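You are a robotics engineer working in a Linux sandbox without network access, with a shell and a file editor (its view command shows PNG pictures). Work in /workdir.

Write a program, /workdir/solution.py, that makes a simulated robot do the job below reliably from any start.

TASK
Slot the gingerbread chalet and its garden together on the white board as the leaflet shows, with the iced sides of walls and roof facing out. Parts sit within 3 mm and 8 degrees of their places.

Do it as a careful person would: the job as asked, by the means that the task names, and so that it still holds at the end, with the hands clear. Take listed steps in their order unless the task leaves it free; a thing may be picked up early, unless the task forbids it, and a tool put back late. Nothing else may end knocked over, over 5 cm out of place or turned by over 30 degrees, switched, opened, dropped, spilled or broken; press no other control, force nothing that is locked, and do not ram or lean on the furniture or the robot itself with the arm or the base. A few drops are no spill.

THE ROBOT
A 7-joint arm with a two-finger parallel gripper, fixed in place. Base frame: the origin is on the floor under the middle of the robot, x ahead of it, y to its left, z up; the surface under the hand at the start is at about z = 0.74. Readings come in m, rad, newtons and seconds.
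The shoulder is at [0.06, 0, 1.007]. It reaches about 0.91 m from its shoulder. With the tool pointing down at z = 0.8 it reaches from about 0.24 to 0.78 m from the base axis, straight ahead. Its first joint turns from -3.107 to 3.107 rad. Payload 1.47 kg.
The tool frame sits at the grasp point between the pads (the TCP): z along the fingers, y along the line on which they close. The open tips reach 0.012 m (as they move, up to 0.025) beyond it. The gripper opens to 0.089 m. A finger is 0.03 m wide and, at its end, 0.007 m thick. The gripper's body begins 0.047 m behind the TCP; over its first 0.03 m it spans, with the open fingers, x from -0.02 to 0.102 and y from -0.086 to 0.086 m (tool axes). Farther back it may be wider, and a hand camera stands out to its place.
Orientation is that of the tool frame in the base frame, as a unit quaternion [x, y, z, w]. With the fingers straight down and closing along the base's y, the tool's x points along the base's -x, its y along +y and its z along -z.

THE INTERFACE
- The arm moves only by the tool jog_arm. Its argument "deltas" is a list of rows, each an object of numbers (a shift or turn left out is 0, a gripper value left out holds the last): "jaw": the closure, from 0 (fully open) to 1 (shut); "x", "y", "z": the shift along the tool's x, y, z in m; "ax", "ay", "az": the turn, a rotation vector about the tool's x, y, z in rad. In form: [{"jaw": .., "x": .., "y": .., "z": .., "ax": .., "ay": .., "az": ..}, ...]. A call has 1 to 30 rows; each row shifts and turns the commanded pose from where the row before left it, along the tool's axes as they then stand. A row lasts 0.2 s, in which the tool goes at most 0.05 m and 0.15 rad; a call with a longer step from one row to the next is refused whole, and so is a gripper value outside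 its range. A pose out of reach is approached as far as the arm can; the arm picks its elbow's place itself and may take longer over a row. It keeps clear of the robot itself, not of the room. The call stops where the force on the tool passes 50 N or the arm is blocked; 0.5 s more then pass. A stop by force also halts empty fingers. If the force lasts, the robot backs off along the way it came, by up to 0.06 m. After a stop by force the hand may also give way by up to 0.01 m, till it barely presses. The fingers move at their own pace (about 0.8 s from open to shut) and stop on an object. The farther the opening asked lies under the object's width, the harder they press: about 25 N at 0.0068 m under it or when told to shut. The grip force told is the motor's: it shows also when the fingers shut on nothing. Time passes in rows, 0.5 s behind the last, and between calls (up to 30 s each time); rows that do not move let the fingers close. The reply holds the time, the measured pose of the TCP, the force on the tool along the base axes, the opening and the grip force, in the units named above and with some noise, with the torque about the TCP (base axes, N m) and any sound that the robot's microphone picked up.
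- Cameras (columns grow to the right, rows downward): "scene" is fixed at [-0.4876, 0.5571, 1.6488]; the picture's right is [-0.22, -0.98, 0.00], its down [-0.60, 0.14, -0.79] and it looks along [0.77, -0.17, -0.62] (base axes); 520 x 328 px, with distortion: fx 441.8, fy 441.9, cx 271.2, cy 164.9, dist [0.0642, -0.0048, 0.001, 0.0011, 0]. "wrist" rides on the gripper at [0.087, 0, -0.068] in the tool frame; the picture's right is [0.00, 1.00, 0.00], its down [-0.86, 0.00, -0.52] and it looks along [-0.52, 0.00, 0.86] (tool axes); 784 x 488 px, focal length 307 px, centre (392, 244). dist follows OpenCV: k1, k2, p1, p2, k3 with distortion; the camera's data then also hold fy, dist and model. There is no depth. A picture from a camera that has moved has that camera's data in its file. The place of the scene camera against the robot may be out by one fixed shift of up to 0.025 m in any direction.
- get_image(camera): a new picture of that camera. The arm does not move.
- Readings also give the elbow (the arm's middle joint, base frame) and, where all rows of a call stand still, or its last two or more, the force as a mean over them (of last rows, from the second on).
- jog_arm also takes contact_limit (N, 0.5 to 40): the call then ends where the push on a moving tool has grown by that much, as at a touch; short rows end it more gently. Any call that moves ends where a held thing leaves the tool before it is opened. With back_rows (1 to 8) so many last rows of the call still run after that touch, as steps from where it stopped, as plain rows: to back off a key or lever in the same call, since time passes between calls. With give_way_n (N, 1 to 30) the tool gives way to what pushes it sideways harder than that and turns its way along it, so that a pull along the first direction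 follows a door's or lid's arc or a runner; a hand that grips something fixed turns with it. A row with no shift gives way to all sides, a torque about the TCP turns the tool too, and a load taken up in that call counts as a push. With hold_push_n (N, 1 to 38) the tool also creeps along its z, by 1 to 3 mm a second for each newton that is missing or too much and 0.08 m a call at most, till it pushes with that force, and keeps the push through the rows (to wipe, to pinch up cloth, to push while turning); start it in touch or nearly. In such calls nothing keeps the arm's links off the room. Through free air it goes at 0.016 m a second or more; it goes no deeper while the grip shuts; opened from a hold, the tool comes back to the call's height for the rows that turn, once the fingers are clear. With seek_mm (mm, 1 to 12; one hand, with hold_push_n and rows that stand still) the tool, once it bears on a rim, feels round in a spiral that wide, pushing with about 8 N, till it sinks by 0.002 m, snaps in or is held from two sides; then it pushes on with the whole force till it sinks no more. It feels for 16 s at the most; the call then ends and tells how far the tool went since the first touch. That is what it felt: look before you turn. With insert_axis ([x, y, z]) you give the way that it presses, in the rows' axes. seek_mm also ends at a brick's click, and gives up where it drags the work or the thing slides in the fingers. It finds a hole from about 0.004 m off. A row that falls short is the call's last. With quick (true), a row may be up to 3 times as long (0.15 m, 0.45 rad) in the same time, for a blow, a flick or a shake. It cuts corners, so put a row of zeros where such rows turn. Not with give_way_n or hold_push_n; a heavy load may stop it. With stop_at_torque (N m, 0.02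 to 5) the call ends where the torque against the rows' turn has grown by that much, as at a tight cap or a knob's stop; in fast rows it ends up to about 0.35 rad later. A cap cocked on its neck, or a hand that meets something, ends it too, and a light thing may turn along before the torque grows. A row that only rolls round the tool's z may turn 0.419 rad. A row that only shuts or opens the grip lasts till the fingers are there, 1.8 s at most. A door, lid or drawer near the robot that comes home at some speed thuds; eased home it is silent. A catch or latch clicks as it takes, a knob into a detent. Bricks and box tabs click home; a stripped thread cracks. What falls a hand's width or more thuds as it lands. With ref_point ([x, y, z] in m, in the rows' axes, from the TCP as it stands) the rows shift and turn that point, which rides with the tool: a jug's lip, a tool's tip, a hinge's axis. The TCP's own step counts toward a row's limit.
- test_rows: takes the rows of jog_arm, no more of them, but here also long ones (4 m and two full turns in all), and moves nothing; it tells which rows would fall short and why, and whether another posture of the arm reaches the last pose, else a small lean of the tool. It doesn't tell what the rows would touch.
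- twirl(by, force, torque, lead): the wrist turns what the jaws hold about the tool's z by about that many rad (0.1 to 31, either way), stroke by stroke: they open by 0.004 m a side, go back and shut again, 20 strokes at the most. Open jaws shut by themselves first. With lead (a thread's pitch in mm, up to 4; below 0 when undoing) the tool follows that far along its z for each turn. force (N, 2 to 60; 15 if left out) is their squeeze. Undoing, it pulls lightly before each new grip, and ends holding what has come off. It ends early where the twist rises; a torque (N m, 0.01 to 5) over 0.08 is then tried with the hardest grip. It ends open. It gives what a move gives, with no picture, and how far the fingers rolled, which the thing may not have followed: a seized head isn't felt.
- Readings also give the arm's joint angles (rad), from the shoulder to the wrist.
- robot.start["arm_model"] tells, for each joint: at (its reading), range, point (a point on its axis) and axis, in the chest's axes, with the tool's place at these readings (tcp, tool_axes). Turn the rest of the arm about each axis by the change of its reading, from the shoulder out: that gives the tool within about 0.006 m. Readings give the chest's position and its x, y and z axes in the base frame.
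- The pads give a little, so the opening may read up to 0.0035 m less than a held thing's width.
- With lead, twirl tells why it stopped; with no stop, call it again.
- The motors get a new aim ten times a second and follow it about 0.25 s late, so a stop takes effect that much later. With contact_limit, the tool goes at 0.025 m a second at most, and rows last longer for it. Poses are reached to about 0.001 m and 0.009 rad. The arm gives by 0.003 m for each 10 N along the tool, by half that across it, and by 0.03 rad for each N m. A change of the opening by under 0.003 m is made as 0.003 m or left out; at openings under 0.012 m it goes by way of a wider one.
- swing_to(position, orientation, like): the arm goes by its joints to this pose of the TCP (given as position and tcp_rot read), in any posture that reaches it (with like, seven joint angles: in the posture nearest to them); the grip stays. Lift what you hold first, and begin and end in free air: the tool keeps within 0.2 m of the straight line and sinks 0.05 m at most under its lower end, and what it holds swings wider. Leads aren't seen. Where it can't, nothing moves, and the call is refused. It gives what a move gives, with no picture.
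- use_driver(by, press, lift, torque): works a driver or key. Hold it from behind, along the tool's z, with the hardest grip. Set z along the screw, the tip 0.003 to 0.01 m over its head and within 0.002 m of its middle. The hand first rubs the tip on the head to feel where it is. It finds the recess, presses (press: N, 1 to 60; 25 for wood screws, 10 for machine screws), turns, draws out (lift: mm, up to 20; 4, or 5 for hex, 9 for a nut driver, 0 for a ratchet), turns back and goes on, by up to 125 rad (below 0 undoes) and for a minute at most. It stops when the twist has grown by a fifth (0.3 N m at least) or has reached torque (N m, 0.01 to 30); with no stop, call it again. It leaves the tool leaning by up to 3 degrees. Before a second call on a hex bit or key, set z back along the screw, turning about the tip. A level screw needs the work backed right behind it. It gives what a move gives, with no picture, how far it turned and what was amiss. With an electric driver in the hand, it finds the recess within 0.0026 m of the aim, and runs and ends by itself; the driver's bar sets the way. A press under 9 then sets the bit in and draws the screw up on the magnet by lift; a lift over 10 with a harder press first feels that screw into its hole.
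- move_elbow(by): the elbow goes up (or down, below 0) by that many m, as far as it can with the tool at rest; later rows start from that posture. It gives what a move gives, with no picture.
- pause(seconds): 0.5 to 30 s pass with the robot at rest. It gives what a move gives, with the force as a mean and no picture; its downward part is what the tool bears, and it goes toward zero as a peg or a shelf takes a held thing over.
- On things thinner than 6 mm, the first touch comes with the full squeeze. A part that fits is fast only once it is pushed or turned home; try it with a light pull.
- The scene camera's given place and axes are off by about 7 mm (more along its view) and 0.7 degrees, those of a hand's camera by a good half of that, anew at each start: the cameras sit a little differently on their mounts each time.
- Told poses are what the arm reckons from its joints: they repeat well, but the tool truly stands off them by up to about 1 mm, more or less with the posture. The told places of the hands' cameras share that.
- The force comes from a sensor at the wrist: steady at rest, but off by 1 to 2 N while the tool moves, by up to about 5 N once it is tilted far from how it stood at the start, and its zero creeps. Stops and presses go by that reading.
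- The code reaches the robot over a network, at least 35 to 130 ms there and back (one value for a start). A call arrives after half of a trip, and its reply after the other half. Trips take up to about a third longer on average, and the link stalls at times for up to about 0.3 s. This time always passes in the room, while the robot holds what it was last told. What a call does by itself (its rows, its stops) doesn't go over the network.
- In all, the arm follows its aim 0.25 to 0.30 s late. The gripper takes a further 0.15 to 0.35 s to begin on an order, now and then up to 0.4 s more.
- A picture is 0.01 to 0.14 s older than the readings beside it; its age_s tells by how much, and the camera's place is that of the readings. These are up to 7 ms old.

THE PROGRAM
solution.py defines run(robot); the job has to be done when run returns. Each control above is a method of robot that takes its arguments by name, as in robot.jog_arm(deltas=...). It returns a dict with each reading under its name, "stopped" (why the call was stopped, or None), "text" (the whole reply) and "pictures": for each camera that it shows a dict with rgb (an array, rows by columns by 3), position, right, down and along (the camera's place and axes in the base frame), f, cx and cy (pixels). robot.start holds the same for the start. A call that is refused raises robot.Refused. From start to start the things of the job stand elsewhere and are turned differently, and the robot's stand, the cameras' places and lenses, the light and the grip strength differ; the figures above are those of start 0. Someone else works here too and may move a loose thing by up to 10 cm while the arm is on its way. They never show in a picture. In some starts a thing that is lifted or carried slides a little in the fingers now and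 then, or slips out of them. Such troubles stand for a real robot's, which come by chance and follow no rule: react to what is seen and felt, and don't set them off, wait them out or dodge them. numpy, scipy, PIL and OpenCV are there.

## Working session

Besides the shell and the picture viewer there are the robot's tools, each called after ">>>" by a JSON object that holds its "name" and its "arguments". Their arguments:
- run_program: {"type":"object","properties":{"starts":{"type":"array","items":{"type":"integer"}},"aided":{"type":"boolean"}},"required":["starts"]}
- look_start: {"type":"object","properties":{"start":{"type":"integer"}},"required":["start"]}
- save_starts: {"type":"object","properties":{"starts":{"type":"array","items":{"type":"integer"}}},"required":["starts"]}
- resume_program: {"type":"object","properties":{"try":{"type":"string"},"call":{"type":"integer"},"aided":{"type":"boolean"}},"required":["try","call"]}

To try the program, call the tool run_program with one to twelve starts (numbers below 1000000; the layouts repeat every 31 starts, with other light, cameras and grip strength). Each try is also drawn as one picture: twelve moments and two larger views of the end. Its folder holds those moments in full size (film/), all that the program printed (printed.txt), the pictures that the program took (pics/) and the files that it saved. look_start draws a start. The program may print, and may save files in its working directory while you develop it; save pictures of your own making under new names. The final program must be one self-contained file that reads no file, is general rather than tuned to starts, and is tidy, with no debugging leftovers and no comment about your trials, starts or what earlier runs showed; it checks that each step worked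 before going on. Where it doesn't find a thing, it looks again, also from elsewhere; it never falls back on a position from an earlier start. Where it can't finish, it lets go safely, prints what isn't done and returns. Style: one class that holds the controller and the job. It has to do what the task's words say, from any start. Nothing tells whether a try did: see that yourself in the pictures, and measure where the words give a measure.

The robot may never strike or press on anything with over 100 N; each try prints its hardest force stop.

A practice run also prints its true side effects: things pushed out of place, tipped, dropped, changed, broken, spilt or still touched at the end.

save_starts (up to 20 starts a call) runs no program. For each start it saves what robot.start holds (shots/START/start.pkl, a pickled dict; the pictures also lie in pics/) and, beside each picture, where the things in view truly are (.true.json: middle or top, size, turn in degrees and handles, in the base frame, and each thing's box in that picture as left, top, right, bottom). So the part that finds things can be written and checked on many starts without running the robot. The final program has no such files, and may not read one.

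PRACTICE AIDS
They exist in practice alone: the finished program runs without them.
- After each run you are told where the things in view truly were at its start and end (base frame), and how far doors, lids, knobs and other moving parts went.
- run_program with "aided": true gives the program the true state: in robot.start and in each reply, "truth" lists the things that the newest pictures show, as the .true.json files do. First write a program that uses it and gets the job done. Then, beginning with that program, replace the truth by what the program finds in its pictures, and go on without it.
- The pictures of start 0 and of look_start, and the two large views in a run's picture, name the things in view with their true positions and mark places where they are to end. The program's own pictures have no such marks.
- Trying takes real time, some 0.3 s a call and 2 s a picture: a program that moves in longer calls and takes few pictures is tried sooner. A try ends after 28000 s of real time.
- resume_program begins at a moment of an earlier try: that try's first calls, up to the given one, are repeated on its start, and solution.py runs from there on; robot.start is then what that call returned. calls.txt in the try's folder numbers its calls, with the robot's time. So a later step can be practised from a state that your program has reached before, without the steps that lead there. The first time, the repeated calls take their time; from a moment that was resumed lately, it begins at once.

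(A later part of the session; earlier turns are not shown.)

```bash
                score, things = (self.candidates(group, views, place, radius) + [(0.0, None)])[0]
            self.log('  confirm', root.kind, score, things and middle(things[-1]), things and things[-1].pose[2, :3], things and self.versus(things[-1]))  #DEV
            centred = last or score < 0.4 or norm(level(middle(things[-1]) - place)) < 0.04
            if score > 1 and (centred or root.kind not in SMALL):
                root.face_down = root.kind == "plank" and not icing_on(things[-1], 1, views, self.things)[1]
                self.log('  face down', root.face_down, getattr(icing_on, 'last', 0))  #DEV
                self.adopt(group, things)
                return True
            if centred:
                return False
            place, radius = middle(things[-1]), 0.04

    def search(self, views, centre, radius, first=False):
        """Searches the views for the missing things; all but clear first sightings of big things get a closer look."""
        for group in list(self.missing):
            kind, tried = group[-1].kind, []
            for score, things in self.candidates(group, views, centre, radius):
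                place = middle(things[-1])
                if score < 0.35 or len(tried) >= (3 if first else 1):
                    break
                if any(norm(place - other) < 0.04 for other in tried):
                    continue
                self.log('search', kind, score, place)  #DEV
                tried.append(place)
                if first and score > 1.25 and kind not in SMALL:
                    self.adopt(group, things)
                    break
                if self.confirm(group, place, 0.06):
                    break

    def sweep(self):
        """Looks over the whole table, piece by piece, and then all round the house, as long as something is missing."""
        az = azimuth(self.board.pose[:3, 3])
        for offset, (radius, tilt) in itertools.product((-0.4, 0.1, -0.9, 0.6, 1.1, -1.4), ((0.7, 0.9), (0.36, 0.3))):
            if self.missing:
                point = polar(az + offset, radius, self.table)
                self.search([self.look_at(point, 0.33, PI + side, tilt) for side in (-0.4, 0.4)], point, 0.3)
        for x, y in ((0, -0.07), (0.1, 0.025), (0, 0.12), (-0.1, 0.025)):
            for group in list(self.missing):
                self.confirm(group, apply(self.board.pose, [x, y, 0]), 0.12)

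''')
sub('20_look.py','self.search(views, centre, 0.65)','self.search(views, centre, 0.65, first=True)')
sub('20_look.py',"[np.round(icing_on(part, s, views, without(self.things, [part])), 1) for s in (-1, 1)]","[(icing_on(part, s, views, without(self.things, [part]))[0], round(float(getattr(icing_on, 'last', 0)), 1)) for s in (-1, 1)]")
cut('20_look.py','    def relocate(','    def measure_grip(','''    def relocate(self, thing):
        """Counts a thing that is no longer where it was as missing and looks for it."""
        group = self.group(thing)
        self.things = without(self.things, group)
        self.missing.append(group)
        if not self.confirm(group, middle(group[-1]), 0.15):
            self.sweep()

''')
sub('20_look.py','''            return Record(pose=found.change @ model.pose, score=found.support + found.crosswise, slide=slide,
                          f=found,  #DEV
                          )
''','''            found.pose, found.score, found.slide = found.change @ model.pose, found.support + found.crosswise, slide
            return found
''')
s=open('/workdir/src/20_look.py').read().replace('best.f.','best.').replace('slid.f.','slid.').replace('(0, -0.005, 0.006), (0, -0.1, 0.1)','(0, -0.005, 0.005, 0.01), (0, -0.1, 0.1)');open('/workdir/src/20_look.py','w').write(s)
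E
cat > src/30_plan.py <<'E'

    # ------------------------------------------------------------------ planning

    def clear_area(self):
        """The outline of the area between the robot and the things, where nothing unknown stands."""
        points = np.vstack([cloud(self.things)[::5], SHOULDER] + [spot[:3, 3] for spot in self.vacant])
        return cv2.convexHull(points[:, :2].astype(np.float32))

    def crowding(self, M, opening, points, axis, least):
        """A cost for the hand's nearness to the points as it comes along the axis; infinite if it won't fit."""
        low = hand_corners(M, opening)[:, 2] - self.table
        if low.min() < 0.5 * MM or low[16:].min() < 4 * MM:
            return np.inf
        gap = 1.0
        for back in [0 * axis, 0.015 * axis, 0.04 * axis] + [SLANT * axis + 0.03 * UP] * int(axis[2] < 0.95):
            gap = min(gap, clearance(shifted(M, back), opening, points))
            if gap < least:
                return np.inf
        return (max(0.0, 4 * MM - gap) / (2 * MM)) ** 2

    def comes_free(self, part, axis):
        """Whether nothing hangs over a loose part in this direction."""
        points = cloud([part])
        points = spread_out(points[(points - middle(part)) @ axis > 0], 60) + 3 * MM * axis
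        return part.kind not in RESTS or unhidden(middle(part) + axis, points, without(self.things, [part])).all()

    def takes(self, part, options):
        """Those of the grips that have room to take the part and to draw it out, roughly the best first."""
        area, around = self.clear_area(), cloud(self.things)
        around = around[norm(around - middle(part)) < 0.18]
        straight = [upward(part)] * int(self.comes_free(part, upward(part)))
        options = [(cost + strain(M) + trespass(M, area), M, width) for cost, M, width in options]
        for cost, M, width in sorted((option for option in options if option[0] < np.inf), key=lambda option: option[0]):
            for axis in straight + [-M[:3, 2]] * int(part.kind in SMALL and M[2, 2] > -0.9):
                crowding = self.crowding(M, width + 2 * ROOM, around, axis, MM)
                if crowding < np.inf and self.comes_free(part, axis):
                    yield Record(part=part, cost=cost, crowding=crowding, grip=inv(M) @ part.pose, width=width, axis=axis)
                    break

    def best_takes(self, part, options):
        return sorted(itertools.islice(self.takes(part, options), 12), key=lambda take: take.cost + take.crowding)

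    def plan(self, part, base, seats):
        """The best way to take the part to one of the seats of the board or rack, or None."""
        way, area, scene = HANDLING[part.kind], self.clear_area(), cloud(without(self.things, [part]))
        turns = [np.eye(3)] if part.kind in ICED else spins(part.kind)[::2 if part.kind == "toadstool" else 1]
        ends = [(place, pose(R=turn), frame, scene[(norm(scene - frame[:3, 3]) < 0.2) & (scene[:, 2] > frame[2, 3] - 0.04)])
                for place in seats for frame in [base.pose @ place] for turn in turns]
        best, least_rest = Record(cost=np.inf), 0.0
        for take in self.takes(part, () if part.face_down else grips(part)):
            if take.cost + least_rest >= best.cost:
                break
            puts = [frame @ turn @ inv(take.grip) for _, turn, frame, _ in ends]
            totals = [take.cost + take.crowding + strain(put) + trespass(put, area) for put in puts]
            for k in np.argsort(totals):
                place, turn, frame, near = ends[k]
                if totals[k] + least_rest >= best.cost:
                    break
                for short in np.arange(0, way.short + MM / 2, MM):
                    rest = self.crowding(shifted(puts[k], frame[:3, 2] * short), way.width + 2 * ROOM, near,
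                                         frame[:3, 2], 0.4 * MM)
                    if rest < np.inf:
                        rest = min(rest, 1.5) + 2.5 * short / way.entry
                        if totals[k] + rest < best.cost:
                            least_rest = 0.8 * rest if way.short else 0.0
                            best = Record(cost=totals[k] + rest, take=take, base=base, seat=place, turn=turn, short=short)
                        break
        return best if best.cost < np.inf else None

    def prospect(self, part):
        """A cost for getting on with a loose part from where it is, straight away or else by lifting it out."""
        if part.face_down:
            ways = [take.cost + take.crowding for take in self.takes(part, turning_grips(part))]
        else:
            ways = [plan.cost for plan in [self.plan(part, self.board, self.open_seats(part.kind))] if plan]
        ways = ways or [12 + take.cost + take.crowding for take in itertools.islice(self.takes(part, rough_grips(part)), 1)]
        return min(ways, default=np.inf)

    def spots(self, part):
        """Level frames on which a part may be laid: where planks lay before, or on the emptied rack of the walls."""
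        racks = [t.pose for t in self.things if t.kind == "wall_rack" and len(self.group(t)) == 1 and part.kind in LONG]
        return [frame @ pose(R=rot(0, 0, k * PI / 4)) for frame in self.vacant + racks for k in range(8)]

    def room_to_lay(self, part, M, path, width):
        """A cost for laying the part at this pose with the hand on this path; infinite if there is no room."""
        laid, points, area = thing_of(part.kind, M), cloud(without(self.things, [part])), self.clear_area()
        points = points[norm(points - M[:3, 3]) < 0.25]
        cost = max(strain(put) + trespass(put, area) for put in path)
        beside = points[points[:, 2] > cloud([laid])[:, 2].min() + 2 * MM]
        if cost == np.inf or outline_gap(laid, beside) < (0.03 if part.kind in SMALL else 0.01):
            return np.inf
        return cost + max(self.crowding(put, width + 2 * ROOM, points, UP, 0.5 * MM) for put in path)

    def plan_stopover(self, part):
        """A take, and a pose on a free spot from which the part can go on; None if there is none."""
        start, best = part.pose, (np.inf, None)
        for take in self.best_takes(part, rough_grips(part)):
            R = np.eye(3) if part.kind in LONG else start[:3, :3]
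            if R[2, 2] < -0.5:
                R = rot((start @ inv(take.grip))[:3, 1]) @ R
            for spot in self.spots(part):
                part.pose = spot @ resting(part.kind, R).pose
                cost = self.room_to_lay(part, part.pose, [part.pose @ inv(take.grip)], take.width)
                if cost < best[0]:
                    best = min(best, (cost + self.prospect(part), (take, part.pose)), key=lambda option: option[0])
            part.pose = start
            if best[1]:
                return best[1]

    def plan_turnover(self, plank):
        """A take, a spot and the hand's path over it for turning a plank face up; None if there is none."""
        for take in self.best_takes(plank, turning_grips(plank)):
            cost, spot = min(((self.room_to_lay(plank, spot, turning_path(spot), take.width), spot)
                              for spot in self.spots(plank)), key=lambda option: option[0], default=(np.inf, None))
            if cost < np.inf:
                return take, spot

    def small_ones_by(self, part, gap):
        """The loose small parts that stand on the part or within the gap of it."""
        return [t for t in without(self.things, [part])
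                if t.kind in SMALL and t.base is None and outline_gap(part, cloud([t])) < gap]

    def fingering(self, part, shift):
        """A pose, leaning as little as may be, in which the closed tips rest on the middle of a plank or the beam."""
        top, heading = apply(part.pose, HANDLING[part.kind].point), np.arctan2(part.pose[1, 1], part.pose[0, 1])
        points, options = cloud(without(self.things, [part])), []
        for turn, lean in itertools.product(np.arange(4) * PI / 2, np.radians(np.r_[10:50:5, -10:-50:-5])):
            R = downward(heading - PI / 2 + turn) @ rot(lean, 0, 0)
            tips = hand_corners(pose(R=R), 0.0)[:16]
            M = pose(top - tips[np.argsort(tips[:, 2])[:2]].mean(0), R)
            cost = abs(lean) + turn % PI + strain(shifted(M, UP * 0.02))
            if cost < np.inf:
                options.append((cost + sum(self.crowding(shifted(M, share * shift), 0.0, points, UP, 2 * MM)
                                           for share in (0, 0.5, 1)), M))
        cost, M = min(options, key=lambda option: option[0], default=(np.inf, None))
        return M if cost < np.inf else None

    def plan_drag(self, part):
        """A shift over free ground that makes a plank or the beam easier to take, or None."""
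        start, points = part.pose, cloud(without(self.things, [part]))
        points = points[points[:, 2] > cloud([part])[:, 2].min() + 2 * MM]
        inward, best = unit(level(SHOULDER - middle(part))), (self.prospect(part) - 1, None)
        least = min(outline_gap(part, points), 0.008)
        for angle in sorted(np.arange(-7, 9) * PI / 8, key=abs):
            for steps in range(1, 13):
                shift = 0.01 * steps * rot(0, 0, angle) @ inward
                part.pose = shifted(start, shift)
                if outline_gap(part, points) < least - MM or 0.15 * steps > best[0]:
                    break
                cost = self.prospect(part) + 0.15 * steps if steps % 2 == 0 else np.inf
                part.pose = start
                if cost < best[0] and self.fingering(part, shift) is not None:
                    best = (cost, shift)
        part.pose = start
        return best[1]
E
python3 - <<'E'
exec(open('/workdir/ed.py').read())
sub('10_motion.py','ROOM = 4.5 * MM\n','ROOM = 4.5 * MM\nSLANT = 0.06\n')
F='40_job.py'
cut(F,'    def clasp(','    def check_hold','''    def clasp(self, part, width):
        """Closes on a part just hard enough to carry it, since all the parts are soft.

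        The fingers land a little differently each time, so they try again rather than ask for more."""
        way, iced = HANDLING[part.kind], part.kind in ICED
        weak = 0
        for _ in range(24):
            self.set_jaw(width - way.pinch)
            self.log('clasp', self.opening * 1000, self.squeeze, self.force)  #DEV
            if self.squeeze > 7:
                width += 0.2 * MM
            elif self.squeeze > (2.6 if iced and weak < 7 else 1.9):
                return
            elif self.squeeze < 0.7 and width > way.width + MM:
                width -= MM
            else:
                weak += 1
                width -= 0.3 * MM * (weak > (9 if iced else 1))
            self.set_jaw(width + 2 * ROOM)
            if width < 0.75 * way.width:
                break
        raise Astray(part)

''')
cut(F,'    def pick(','    def insert(','''    def pick(self, take):
        """Takes a part after measuring it from above and again from close by."""
        part, axis = take.part, take.axis
        goal = part.pose @ inv(take.grip)
        over = (cloud([part]) @ axis).max() - (hand_corners(goal, take.width) @ axis).min() + 0.02
        over, out = (max(over, SLANT), SLANT) if axis[2] < 0.95 else (over, 0.018)
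        self.mind_posture()
        self.set_jaw(take.width + 2 * ROOM)
        self.travel(shifted(goal, axis * over))
        views = []
        for close in (False, True):
            views.append(self.look())
            if not self.track(part, views if part.kind in SMALL else views[-1:]) and (close or axis[2] > 0.95):
                raise Astray(part)
            self.log('  pick', self.versus(part))  #DEV
            goal = part.pose @ inv(take.grip)
            self.descend(shifted(goal, axis * 3 * MM) if close else within_reach(shifted(goal, axis * over)))
        if self.creep(goal, -axis, 1.5, False) > 0.5 * MM:
            self.move(shifted(self.aim, axis * 1.5 * MM))
        self.clasp(part, take.width)
        self.grip = squared(inv(self.tool) @ part.pose, part.kind)
        self.origin = thing_of(part.kind, part.pose, part.base, part.seat)
        if part.kind in LONG and not self.fallen(part):
            self.vacant.append(part.pose)
        self.held, part.base, part.seat = part, None, None
        if not self.move(within_reach(shifted(self.aim, axis * out)), step=0.004, limit=5):
            self.check_hold()
            raise Trouble(f"the {part.kind} does not come free")
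        self.check_hold()

''')
sub(F,'''            left = self.creep(above(plan.short - 2.5 * MM), -axis, 1.0 if part.kind in SMALL else 1.6) + plan.short - 2.5 * MM
''','''            self.creep(above(plan.short - 2.5 * MM), -axis, 1.0 if part.kind in SMALL else 1.6)
''')
sub(F,"nudge * 1000, left * 1000, height","nudge * 1000, height")
sub(F,'''        for room in (1.5 * MM, 7 * MM)[self.held.kind != "plank":]:
            self.set_jaw(HANDLING[self.held.kind].width + room)
''','''        width = max(HANDLING[self.held.kind].width, self.opening)
        for room in (1.5 * MM, 7 * MM)[self.held.kind != "plank":]:
            self.set_jaw(width + room)
''')
cut(F,'        way = HANDLING[part.kind]\n        height = max(way.guided','    def place(','''        way = HANDLING[part.kind]
        height = max(way.guided, way.short) + 3 * MM
        for _ in range(3):
            height = self.press(part, frame, height)
            if -4 * MM < height < 1.5 * MM:
                return
            if height < 0:
                break
        part.base, part.seat, part.pose = None, None, lifted(frame @ inv(part.seat) @ part.seat, max(height, 0.0))
        if height < 0 or part.kind in RESTS:
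            raise Astray(part)
        raise Trouble(f"the {part.kind} sticks above its seat")

''')
sub(F,'lifted(frame @ inv(part.seat) @ part.seat, max(height, 0.0))','lifted(frame, max(height, 0.0))')
cut(F,'    def put_back(',None,'''    def put_back(self):
        """Returns the held part to its slot, or lays it on a free spot if it was loose."""
        part, origin = self.held, self.origin
        if origin.base is not None:
            return self.place(Record(base=origin.base, seat=origin.seat, turn=np.eye(4), short=0.0))
        lying = resting(part.kind, np.eye(3) if part.kind in LONG else origin.pose[:3, :3]).pose
        places = [origin.pose] + [spot @ lying for spot in self.spots(part)] * int(part.kind in RESTS)
        self.set_down(min(places, key=lambda M: self.room_to_lay(part, M, [M @ inv(self.grip)], self.opening)))

    def drag(self, part):
        """Slides a plank or the beam, with the closed fingertips on its top, to where it is easier to take."""
        shift = self.plan_drag(part)
        self.log('DRAG', shift)  #DEV
        if shift is None:
            return False
        self.mind_posture()
        self.set_jaw(0.0)
        for _ in range(2):
            touch = self.fingering(part, shift)
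            if touch is None:
                raise Trouble(f"the {part.kind} is out of reach")
            self.travel(touch)
            if not self.track(part, [self.look()]):
                raise Astray(part)
        self.descend(shifted(touch, UP * 9 * MM))
        count = int(np.ceil(norm(shift) / 0.02))
        for _ in range(count):
            self.creep(shifted(self.aim, UP * -14 * MM), -UP, 2.5, False)
            self.move(shifted(self.aim, shift / count), step=0.005)
            part.pose = shifted(part.pose, shift / count)
            if not self.move(shifted(self.aim, UP * 2 * MM)):
                break
        self.move(within_reach(shifted(self.aim, UP * 0.05)), step=0.02)
        self.relocate(part)
        return True

    def stop_over(self, part):
        """Lifts a loose part out to a free spot, where it can be taken properly."""
        plan = self.plan_stopover(part)
        self.log('STOPOVER', plan and (plan[0].cost, plan[0].crowding, plan[0].width, plan[0].axis, plan[1][:3, 3]))  #DEV
        if plan:
            self.pick(plan[0])
            self.set_down(plan[1])
            self.relocate(part)
        return plan is not None

    def turn_over(self, plank):
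        """Lays a plank that is face down on a free spot, face up."""
        plan = self.plan_turnover(plank) if plank.face_down else None
        self.log('TURNOVER', plan and (plan[0].cost, plan[0].crowding, plan[1][:3, 3]))  #DEV
        if plan:
            take, spot = plan
            path = turning_path(spot)
            self.pick(take)
            self.travel(path[0])
            self.descend(shifted(path[0], UP * 0.01))
            self.move(*path, step=0.005, turn=0.04, limit=8)
            self.release(UP)
            plank.pose = spot
            self.relocate(plank)
        return plan is not None

    def park(self, part):
        """Stands a small part in the emptied rack of the walls."""
        for rack in (t for t in self.things if t.kind == "wall_rack" and part.base is None):
            slots = [s for s in PARKING if all(norm(t.seat[:3, 3] - s[:3, 3]) > 0.03 for t in self.group(rack)[:-1])]
            plan = self.plan(part, rack, slots)
            if plan:
                self.carry(plan)
                return True
        return False

    # ------------------------------------------------------------------ the job

    def open_seats(self, kind):
        """The seats that parts of this kind are to fill next."""
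        taken = [t.seat[:3, 3] for t in self.things if t.kind == kind and t.base is self.board]
        rows = ([place for place in seats if all(norm(place[:3, 3] - other) > MM for other in taken)]
                for _, step_kind, seats in STEPS if step_kind == kind)
        return next(filter(None, rows), [])

    def fallen(self, part):
        """Whether a plank or the beam lies otherwise than face up on the table."""
        return part.kind in LONG and (part.face_down or part.pose[2, 3] > self.table + 3 * MM)

    def carry(self, plan):
        """Takes a part to its seat; it stays in the hand if the base has to be found again."""
        self.log('PLAN', plan.take.part.kind, plan.cost, plan.short * 1000, untwist(plan.take.grip), plan.base.kind)  #DEV
        self.pick(plan.take)
        try:
            self.place(plan)
        except Astray as astray:
            if self.held is None or astray.thing is not plan.base:
                raise
            self.relocate(plan.base)
            self.place(plan)

    def advance(self, kind):
        """Puts a part of this kind on its seat, or makes way for that; a fallen part comes first."""
        parts = [t for t in self.things if t.kind == kind and t.base is not self.board]
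        if not parts:
            self.sweep()
            raise Trouble(f"no {kind} was in sight")
        parts = [part for part in parts if self.fallen(part)] or parts
        plans = [self.plan(part, self.board, self.open_seats(kind)) for part in parts
                 if not self.small_ones_by(part, 3 * MM) or self.fallen(part)]
        if any(plans):
            return self.carry(min(filter(None, plans), key=lambda plan: plan.cost))
        remedies = [(remedy, small) for part in parts if not self.fallen(part)
                    for small in self.small_ones_by(part, 0.04) for remedy in (self.park, self.stop_over)]
        for part in parts:
            ways = ((self.park, self.stop_over) if kind in SMALL else () if kind not in LONG else
                    (self.turn_over, self.stop_over, self.drag) if self.fallen(part) else (self.drag, self.stop_over))
            remedies += [(remedy, part) for remedy in ways]
        if not any(remedy(part) for remedy, part in remedies):
            raise Astray(parts[0])

    def recover(self, trouble):
        """Empties the hand after a step that went wrong and looks for what is no longer where it was."""
        print(trouble)
        self.log('TROUBLE', trouble)  #DEV
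        self.rest()
        part = self.held
        if part is not None and self.squeeze > 0.8:
            self.put_back()
        elif part is not None:
            self.held = None
            self.back_off()
            self.relocate(part)
        else:
            self.back_off()
        if isinstance(trouble, Astray):
            self.relocate(trouble.thing)

    def back_off(self):
        """Draws the empty fingers back along themselves, and shuts them far enough to leave the camera a free view."""
        if self.tool[2, 3] < self.table + 0.2:
            self.move(within_reach(self.aim @ pose(-0.04 * UP)), step=0.01)
        self.move(within_reach(shifted(self.aim, UP * max(0.0, self.safe_height(self.aim) - self.aim[2, 3]))))
        self.set_jaw(0.012)

    def persist(self, action, finished):
        """Repeats an action until the work is finished, recovering from what goes wrong; False if it never is."""
        troubles, trouble = 0, None
        for _ in range(20):
            try:
                if trouble is not None:
                    self.recover(trouble)
                trouble = None
                self.checkpoint()  #DEV
                if finished():
                    return True
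                action()
            except (Trouble, self.robot.Refused) as raised:
                troubles, trouble = troubles + 1, raised
                if troubles > 6:
                    print(trouble)
                    break
        return False

    def assemble(self):
        """Takes the steps in their order; returns the names of those that are left."""
        for index, (_, kind, seats) in enumerate(STEPS):
            if not self.persist(lambda: self.advance(kind),
                                lambda: not any(place is other for place in seats for other in self.open_seats(kind))):
                return [name for name, _, _ in STEPS[index:]]
        return []

    def inspect(self):
        """Looks at the finished chalet from all sides; returns the parts that do not show in their seats."""
        views = self.close_views(apply(self.board.pose, [0, -0.01, 0.04]))
        self.track(self.board, views)
        return [part for part in self.group(self.board)[:-1] if part.kind not in ICED
                and not self.sits(part, self.board.pose @ part.seat, views, 0.55, 3.5 * MM)]

    def mend(self, part):
        """Looks again, from above, at a part that did not show in its seat, and sees to it."""
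        self.set_jaw(0.012)
        self.look_at(middle(part), 0.17, PI, 0.0)
        self.secure(part)

    def finish(self):
        """Checks the finished work and mends it; returns the names of what is still amiss."""
        doubtful = []
        if not self.persist(lambda: doubtful.append(self.inspect()), lambda: bool(doubtful)):
            return ["final check"]
        parts = doubtful[0]
        self.persist(lambda: self.mend(parts.pop()), lambda: not parts)
        return self.assemble()

    def let_go(self):
        """Lays down what is still held and lifts the hand clear."""
        with contextlib.suppress(Trouble, self.robot.Refused):
            if self.held is not None:
                self.put_back()
        with contextlib.suppress(Trouble, self.robot.Refused):
            if self.held is not None:
                self.creep(shifted(self.aim, UP * (self.table - self.aim[2, 3])), -UP, 1.0, False)
                self.release(UP)
            self.back_off()

    def build(self):
        self.take_posture()
        self.set_jaw(0.012)
        if self.persist(self.survey, lambda: self.surveyed):
            left = self.assemble() or self.finish()
        else:
            left = [name for name, _, _ in STEPS]
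        self.let_go()
        print("not done: " + ", ".join(left) if left else "done")

    def checkpoint(self):  #DEV
        __import__('pickle').dump({k: v for k, v in vars(self).items() if k not in ('robot', 'reply')}, open(f'state{self.reply["t"]:07.1f}.pkl', 'wb'))  #DEV


def run(robot):
    ChaletBuilder(robot).build()
''')
sub(F,'''        off = self.misfit(part, frame, [view])
        if off is not None and off[2] < 1.8 * MM and norm(off[3:5]) < 0.04:
            return
''','''        if self.sits(part, frame, [view], 0.72, 1.8 * MM):
            return
''')
sub('20_look.py','''    def misfit(self, part, frame, views):
        """How a part is off its seat at this frame, or None if the views don't show it there."""''','''    def sits(self, part, frame, views, support, allowance):
        """Whether the views show a part down in its seat at this frame."""''')
sub('20_look.py','''        return untwist(inv(frame) @ fit.frame) if fit.support > 0.72 else None''','''        off = untwist(inv(frame) @ fit.frame)
        return fit.support > support and off[2] < allowance and norm(off[3:5]) < allowance / 0.045''')
sub('20_look.py','''        self.read_icing(views)
''','''        self.read_icing(views)
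        self.surveyed = True
''')
sub('10_motion.py','''        self.white = None
''','''        self.white, self.surveyed = None, False
''')
E
./build.sh
cat > t8.py <<'E'
# offline planner test on the true layouts
exec(open('/workdir/dev.py').read())
import json
class Dry(ChaletBuilder):
    def log(self,*a): pass
    def checkpoint(self): pass
    def sweep(self): pass
    def note_take(self,t):
        M=t.part.pose@inv(t.grip)
        if t.part.kind in LONG and not self.fallen(t.part): self.vacant.append(t.part.pose)
        return (f'/p{np.degrees(np.arccos(-M[2,2])):.0f}' if M[2,2]>-.999 else '')+('/slant' if t.axis[2]<.95 else '')
    def carry(self,p):
        part=p.take.part
        self.line+=('PARK:' if p.base is not self.board else '')+f'{part.kind[:2]} {p.cost:.1f}'+self.note_take(p.take)+' ' if p.cost>3.6 or p.base is not self.board or part.kind in SMALL else self.note_take(p.take)+'.'
        part.base,part.seat=p.base,p.seat@p.turn;part.pose=p.base.pose@part.seat
    def drag(self,part):
        shift=self.plan_drag(part)
        if shift is None: return False
        M=self.fingering(part,shift)
        self.line+=f'DRAG:{part.kind[:2]} {norm(shift)*1000:.0f}/l{np.degrees(np.arccos(-M[2,2])):.0f} ';part.pose=shifted(part.pose,shift);return True
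    def turn_over(self,part):
        p=self.plan_turnover(part) if part.face_down else None
        if p: self.line+=f'TURN {p[0].cost:.1f}+{p[0].crowding:.1f} z{p[1][2,3]:.2f} ';part.pose=p[1];part.face_down=False
        return p is not None
    def pick(self,t): self.moving=t.part;self.line+=f'STOP:{t.part.kind[:2]} {t.cost:.1f}+{t.crowding:.1f}/w{t.width*1000:.0f}'+self.note_take(t)+' '
    def set_down(self,M): self.moving.pose=M;self.moving.base=None
    def relocate(self,p): pass
    def recover(self,t): raise RuntimeError(t)
def dry(th,name):
    b=Dry.__new__(Dry);b.things=th;b.board=th[0];b.table=.74;b.held=None;b.vacant=[];b.robot=Record(Refused=KeyError);b.line=f'{name}: ';return b
def scene(k):
    t=json.load(open(glob.glob(f'/workdir/shots/{k}/pics/*scene.true.json')[0]))['things']
    th=[]
    for x in with_racks(true_things(t)):
        y=thing_of(x.kind,x.pose);y.tilt=getattr(x,'tilt',0)
        if y.tilt>45:
            lay=layouts([y])[1][0];y.pose=pose(np.r_[x.centre[:2],.74],rot(0,0,np.radians({3:-37,4:-33,7:127,22:12,25:-47,8:152,9:-42}[k%31])))@lay.pose
        th.append(y)
    for y in th:
        if y.kind in ICED or y.kind.endswith('_fir'):
            y.base=th[-2] if y.kind in ICED else th[-1];y.seat=inv(y.base.pose)@y.pose
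    return dry(th,k)
def play(b):
    t0=time.time()
    try: b.line+=str(b.assemble() or '')
    except RuntimeError as e: b.line+='FAIL '+str(e)
    print(b.line,f'[{time.time()-t0:.0f}s]',flush=True)
if __name__=='__main__':
  for k in map(int,sys.argv[1:]): play(scene(k))
E
(python3 t8.py 7 9 25 0 1 2 3 4 5 6 8 10 11 12 13 > /tmp/o1 2>&1 & python3 t8.py 14 15 16 17 18 19 20 21 22 23 24 26 27 28 29 30 > /tmp/o2 2>&1; wait); cat /tmp/o1 /tmp/o2
```

```text
1923 solution.py
7:  [5s]
9: .......PARK:to 5.9/p23 ..FAIL the chimney is not where it was [3s]
25: .........FAIL the chimney is not where it was [1s]
0:  [7s]
1:  [7s]
2:  [5s]
3:  [3s]
4:  [8s]
5:  [4s]
6:  [6s]
8:  [1s]
10:  [8s]
11:  [4s]
12:  [3s]
13:  [8s]
14:  [5s]
15:  [3s]
16:  [3s]
17:  [7s]
18:  [3s]
19:  [6s]
20:  [6s]
21:  [10s]
22:  [7s]
23:  [3s]
24:  [2s]
26:  [4s]
27:  [7s]
28:  [6s]
29:  [5s]
30:  [8s]
```

```bash
cd /workdir && wc -l src/*.py && cat t8.py
```

```text
  279 src/00_geom.py
  309 src/05_vision.py
  194 src/07_kit.py
   69 src/08_fallen.py
  264 src/10_motion.py
  281 src/20_look.py
  155 src/30_plan.py
  372 src/40_job.py
 1923 total
# offline planner test on the true layouts
exec(open('/workdir/dev.py').read())
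import json
class Dry(ChaletBuilder):
    def log(self,*a): pass
    def checkpoint(self): pass
    def sweep(self): pass
    def note_take(self,t):
        M=t.part.pose@inv(t.grip)
        if t.part.kind in LONG and not self.fallen(t.part): self.vacant.append(t.part.pose)
        return (f'/p{np.degrees(np.arccos(-M[2,2])):.0f}' if M[2,2]>-.999 else '')+('/slant' if t.axis[2]<.95 else '')
    def carry(self,p):
        part=p.take.part
        self.line+=('PARK:' if p.base is not self.board else '')+f'{part.kind[:2]} {p.cost:.1f}'+self.note_take(p.take)+' ' if p.cost>3.6 or p.base is not self.board or part.kind in SMALL else self.note_take(p.take)+'.'
        part.base,part.seat=p.base,p.seat@p.turn;part.pose=p.base.pose@part.seat
    def drag(self,part):
        shift=self.plan_drag(part)
        if shift is None: return False
        M=self.fingering(part,shift)
        self.line+=f'DRAG:{part.kind[:2]} {norm(shift)*1000:.0f}/l{np.degrees(np.arccos(-M[2,2])):.0f} ';part.pose=shifted(part.pose,shift);return True
    def turn_over(self,part):
        p=self.plan_turnover(part) if part.face_down else None
        if p: self.line+=f'TURN {p[0].cost:.1f}+{p[0].crowding:.1f} z{p[1][2,3]:.2f} ';part.pose=p[1];part.face_down=False
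        return p is not None
    def pick(self,t): self.moving=t.part;self.line+=f'STOP:{t.part.kind[:2]} {t.cost:.1f}+{t.crowding:.1f}/w{t.width*1000:.0f}'+self.note_take(t)+' '
    def set_down(self,M): self.moving.pose=M;self.moving.base=None
    def relocate(self,p): pass
    def recover(self,t): raise RuntimeError(t)
def dry(th,name):
    b=Dry.__new__(Dry);b.things=th;b.board=th[0];b.table=.74;b.held=None;b.vacant=[];b.robot=Record(Refused=KeyError);b.line=f'{name}: ';return b
def scene(k):
    t=json.load(open(glob.glob(f'/workdir/shots/{k}/pics/*scene.true.json')[0]))['things']
    th=[]
    for x in with_racks(true_things(t)):
        y=thing_of(x.kind,x.pose);y.tilt=getattr(x,'tilt',0)
        if y.tilt>45:
            lay=layouts([y])[1][0];y.pose=pose(np.r_[x.centre[:2],.74],rot(0,0,np.radians({3:-37,4:-33,7:127,22:12,25:-47,8:152,9:-42}[k%31])))@lay.pose
        th.append(y)
    for y in th:
        if y.kind in ICED or y.kind.endswith('_fir'):
            y.base=th[-2] if y.kind in ICED else th[-1];y.seat=inv(y.base.pose)@y.pose
    return dry(th,k)
def play(b):
    t0=time.time()
    try: b.line+=str(b.assemble() or '')
    except RuntimeError as e: b.line+='FAIL '+str(e)
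    print(b.line,f'[{time.time()-t0:.0f}s]',flush=True)
if __name__=='__main__':
  for k in map(int,sys.argv[1:]): play(scene(k))
```

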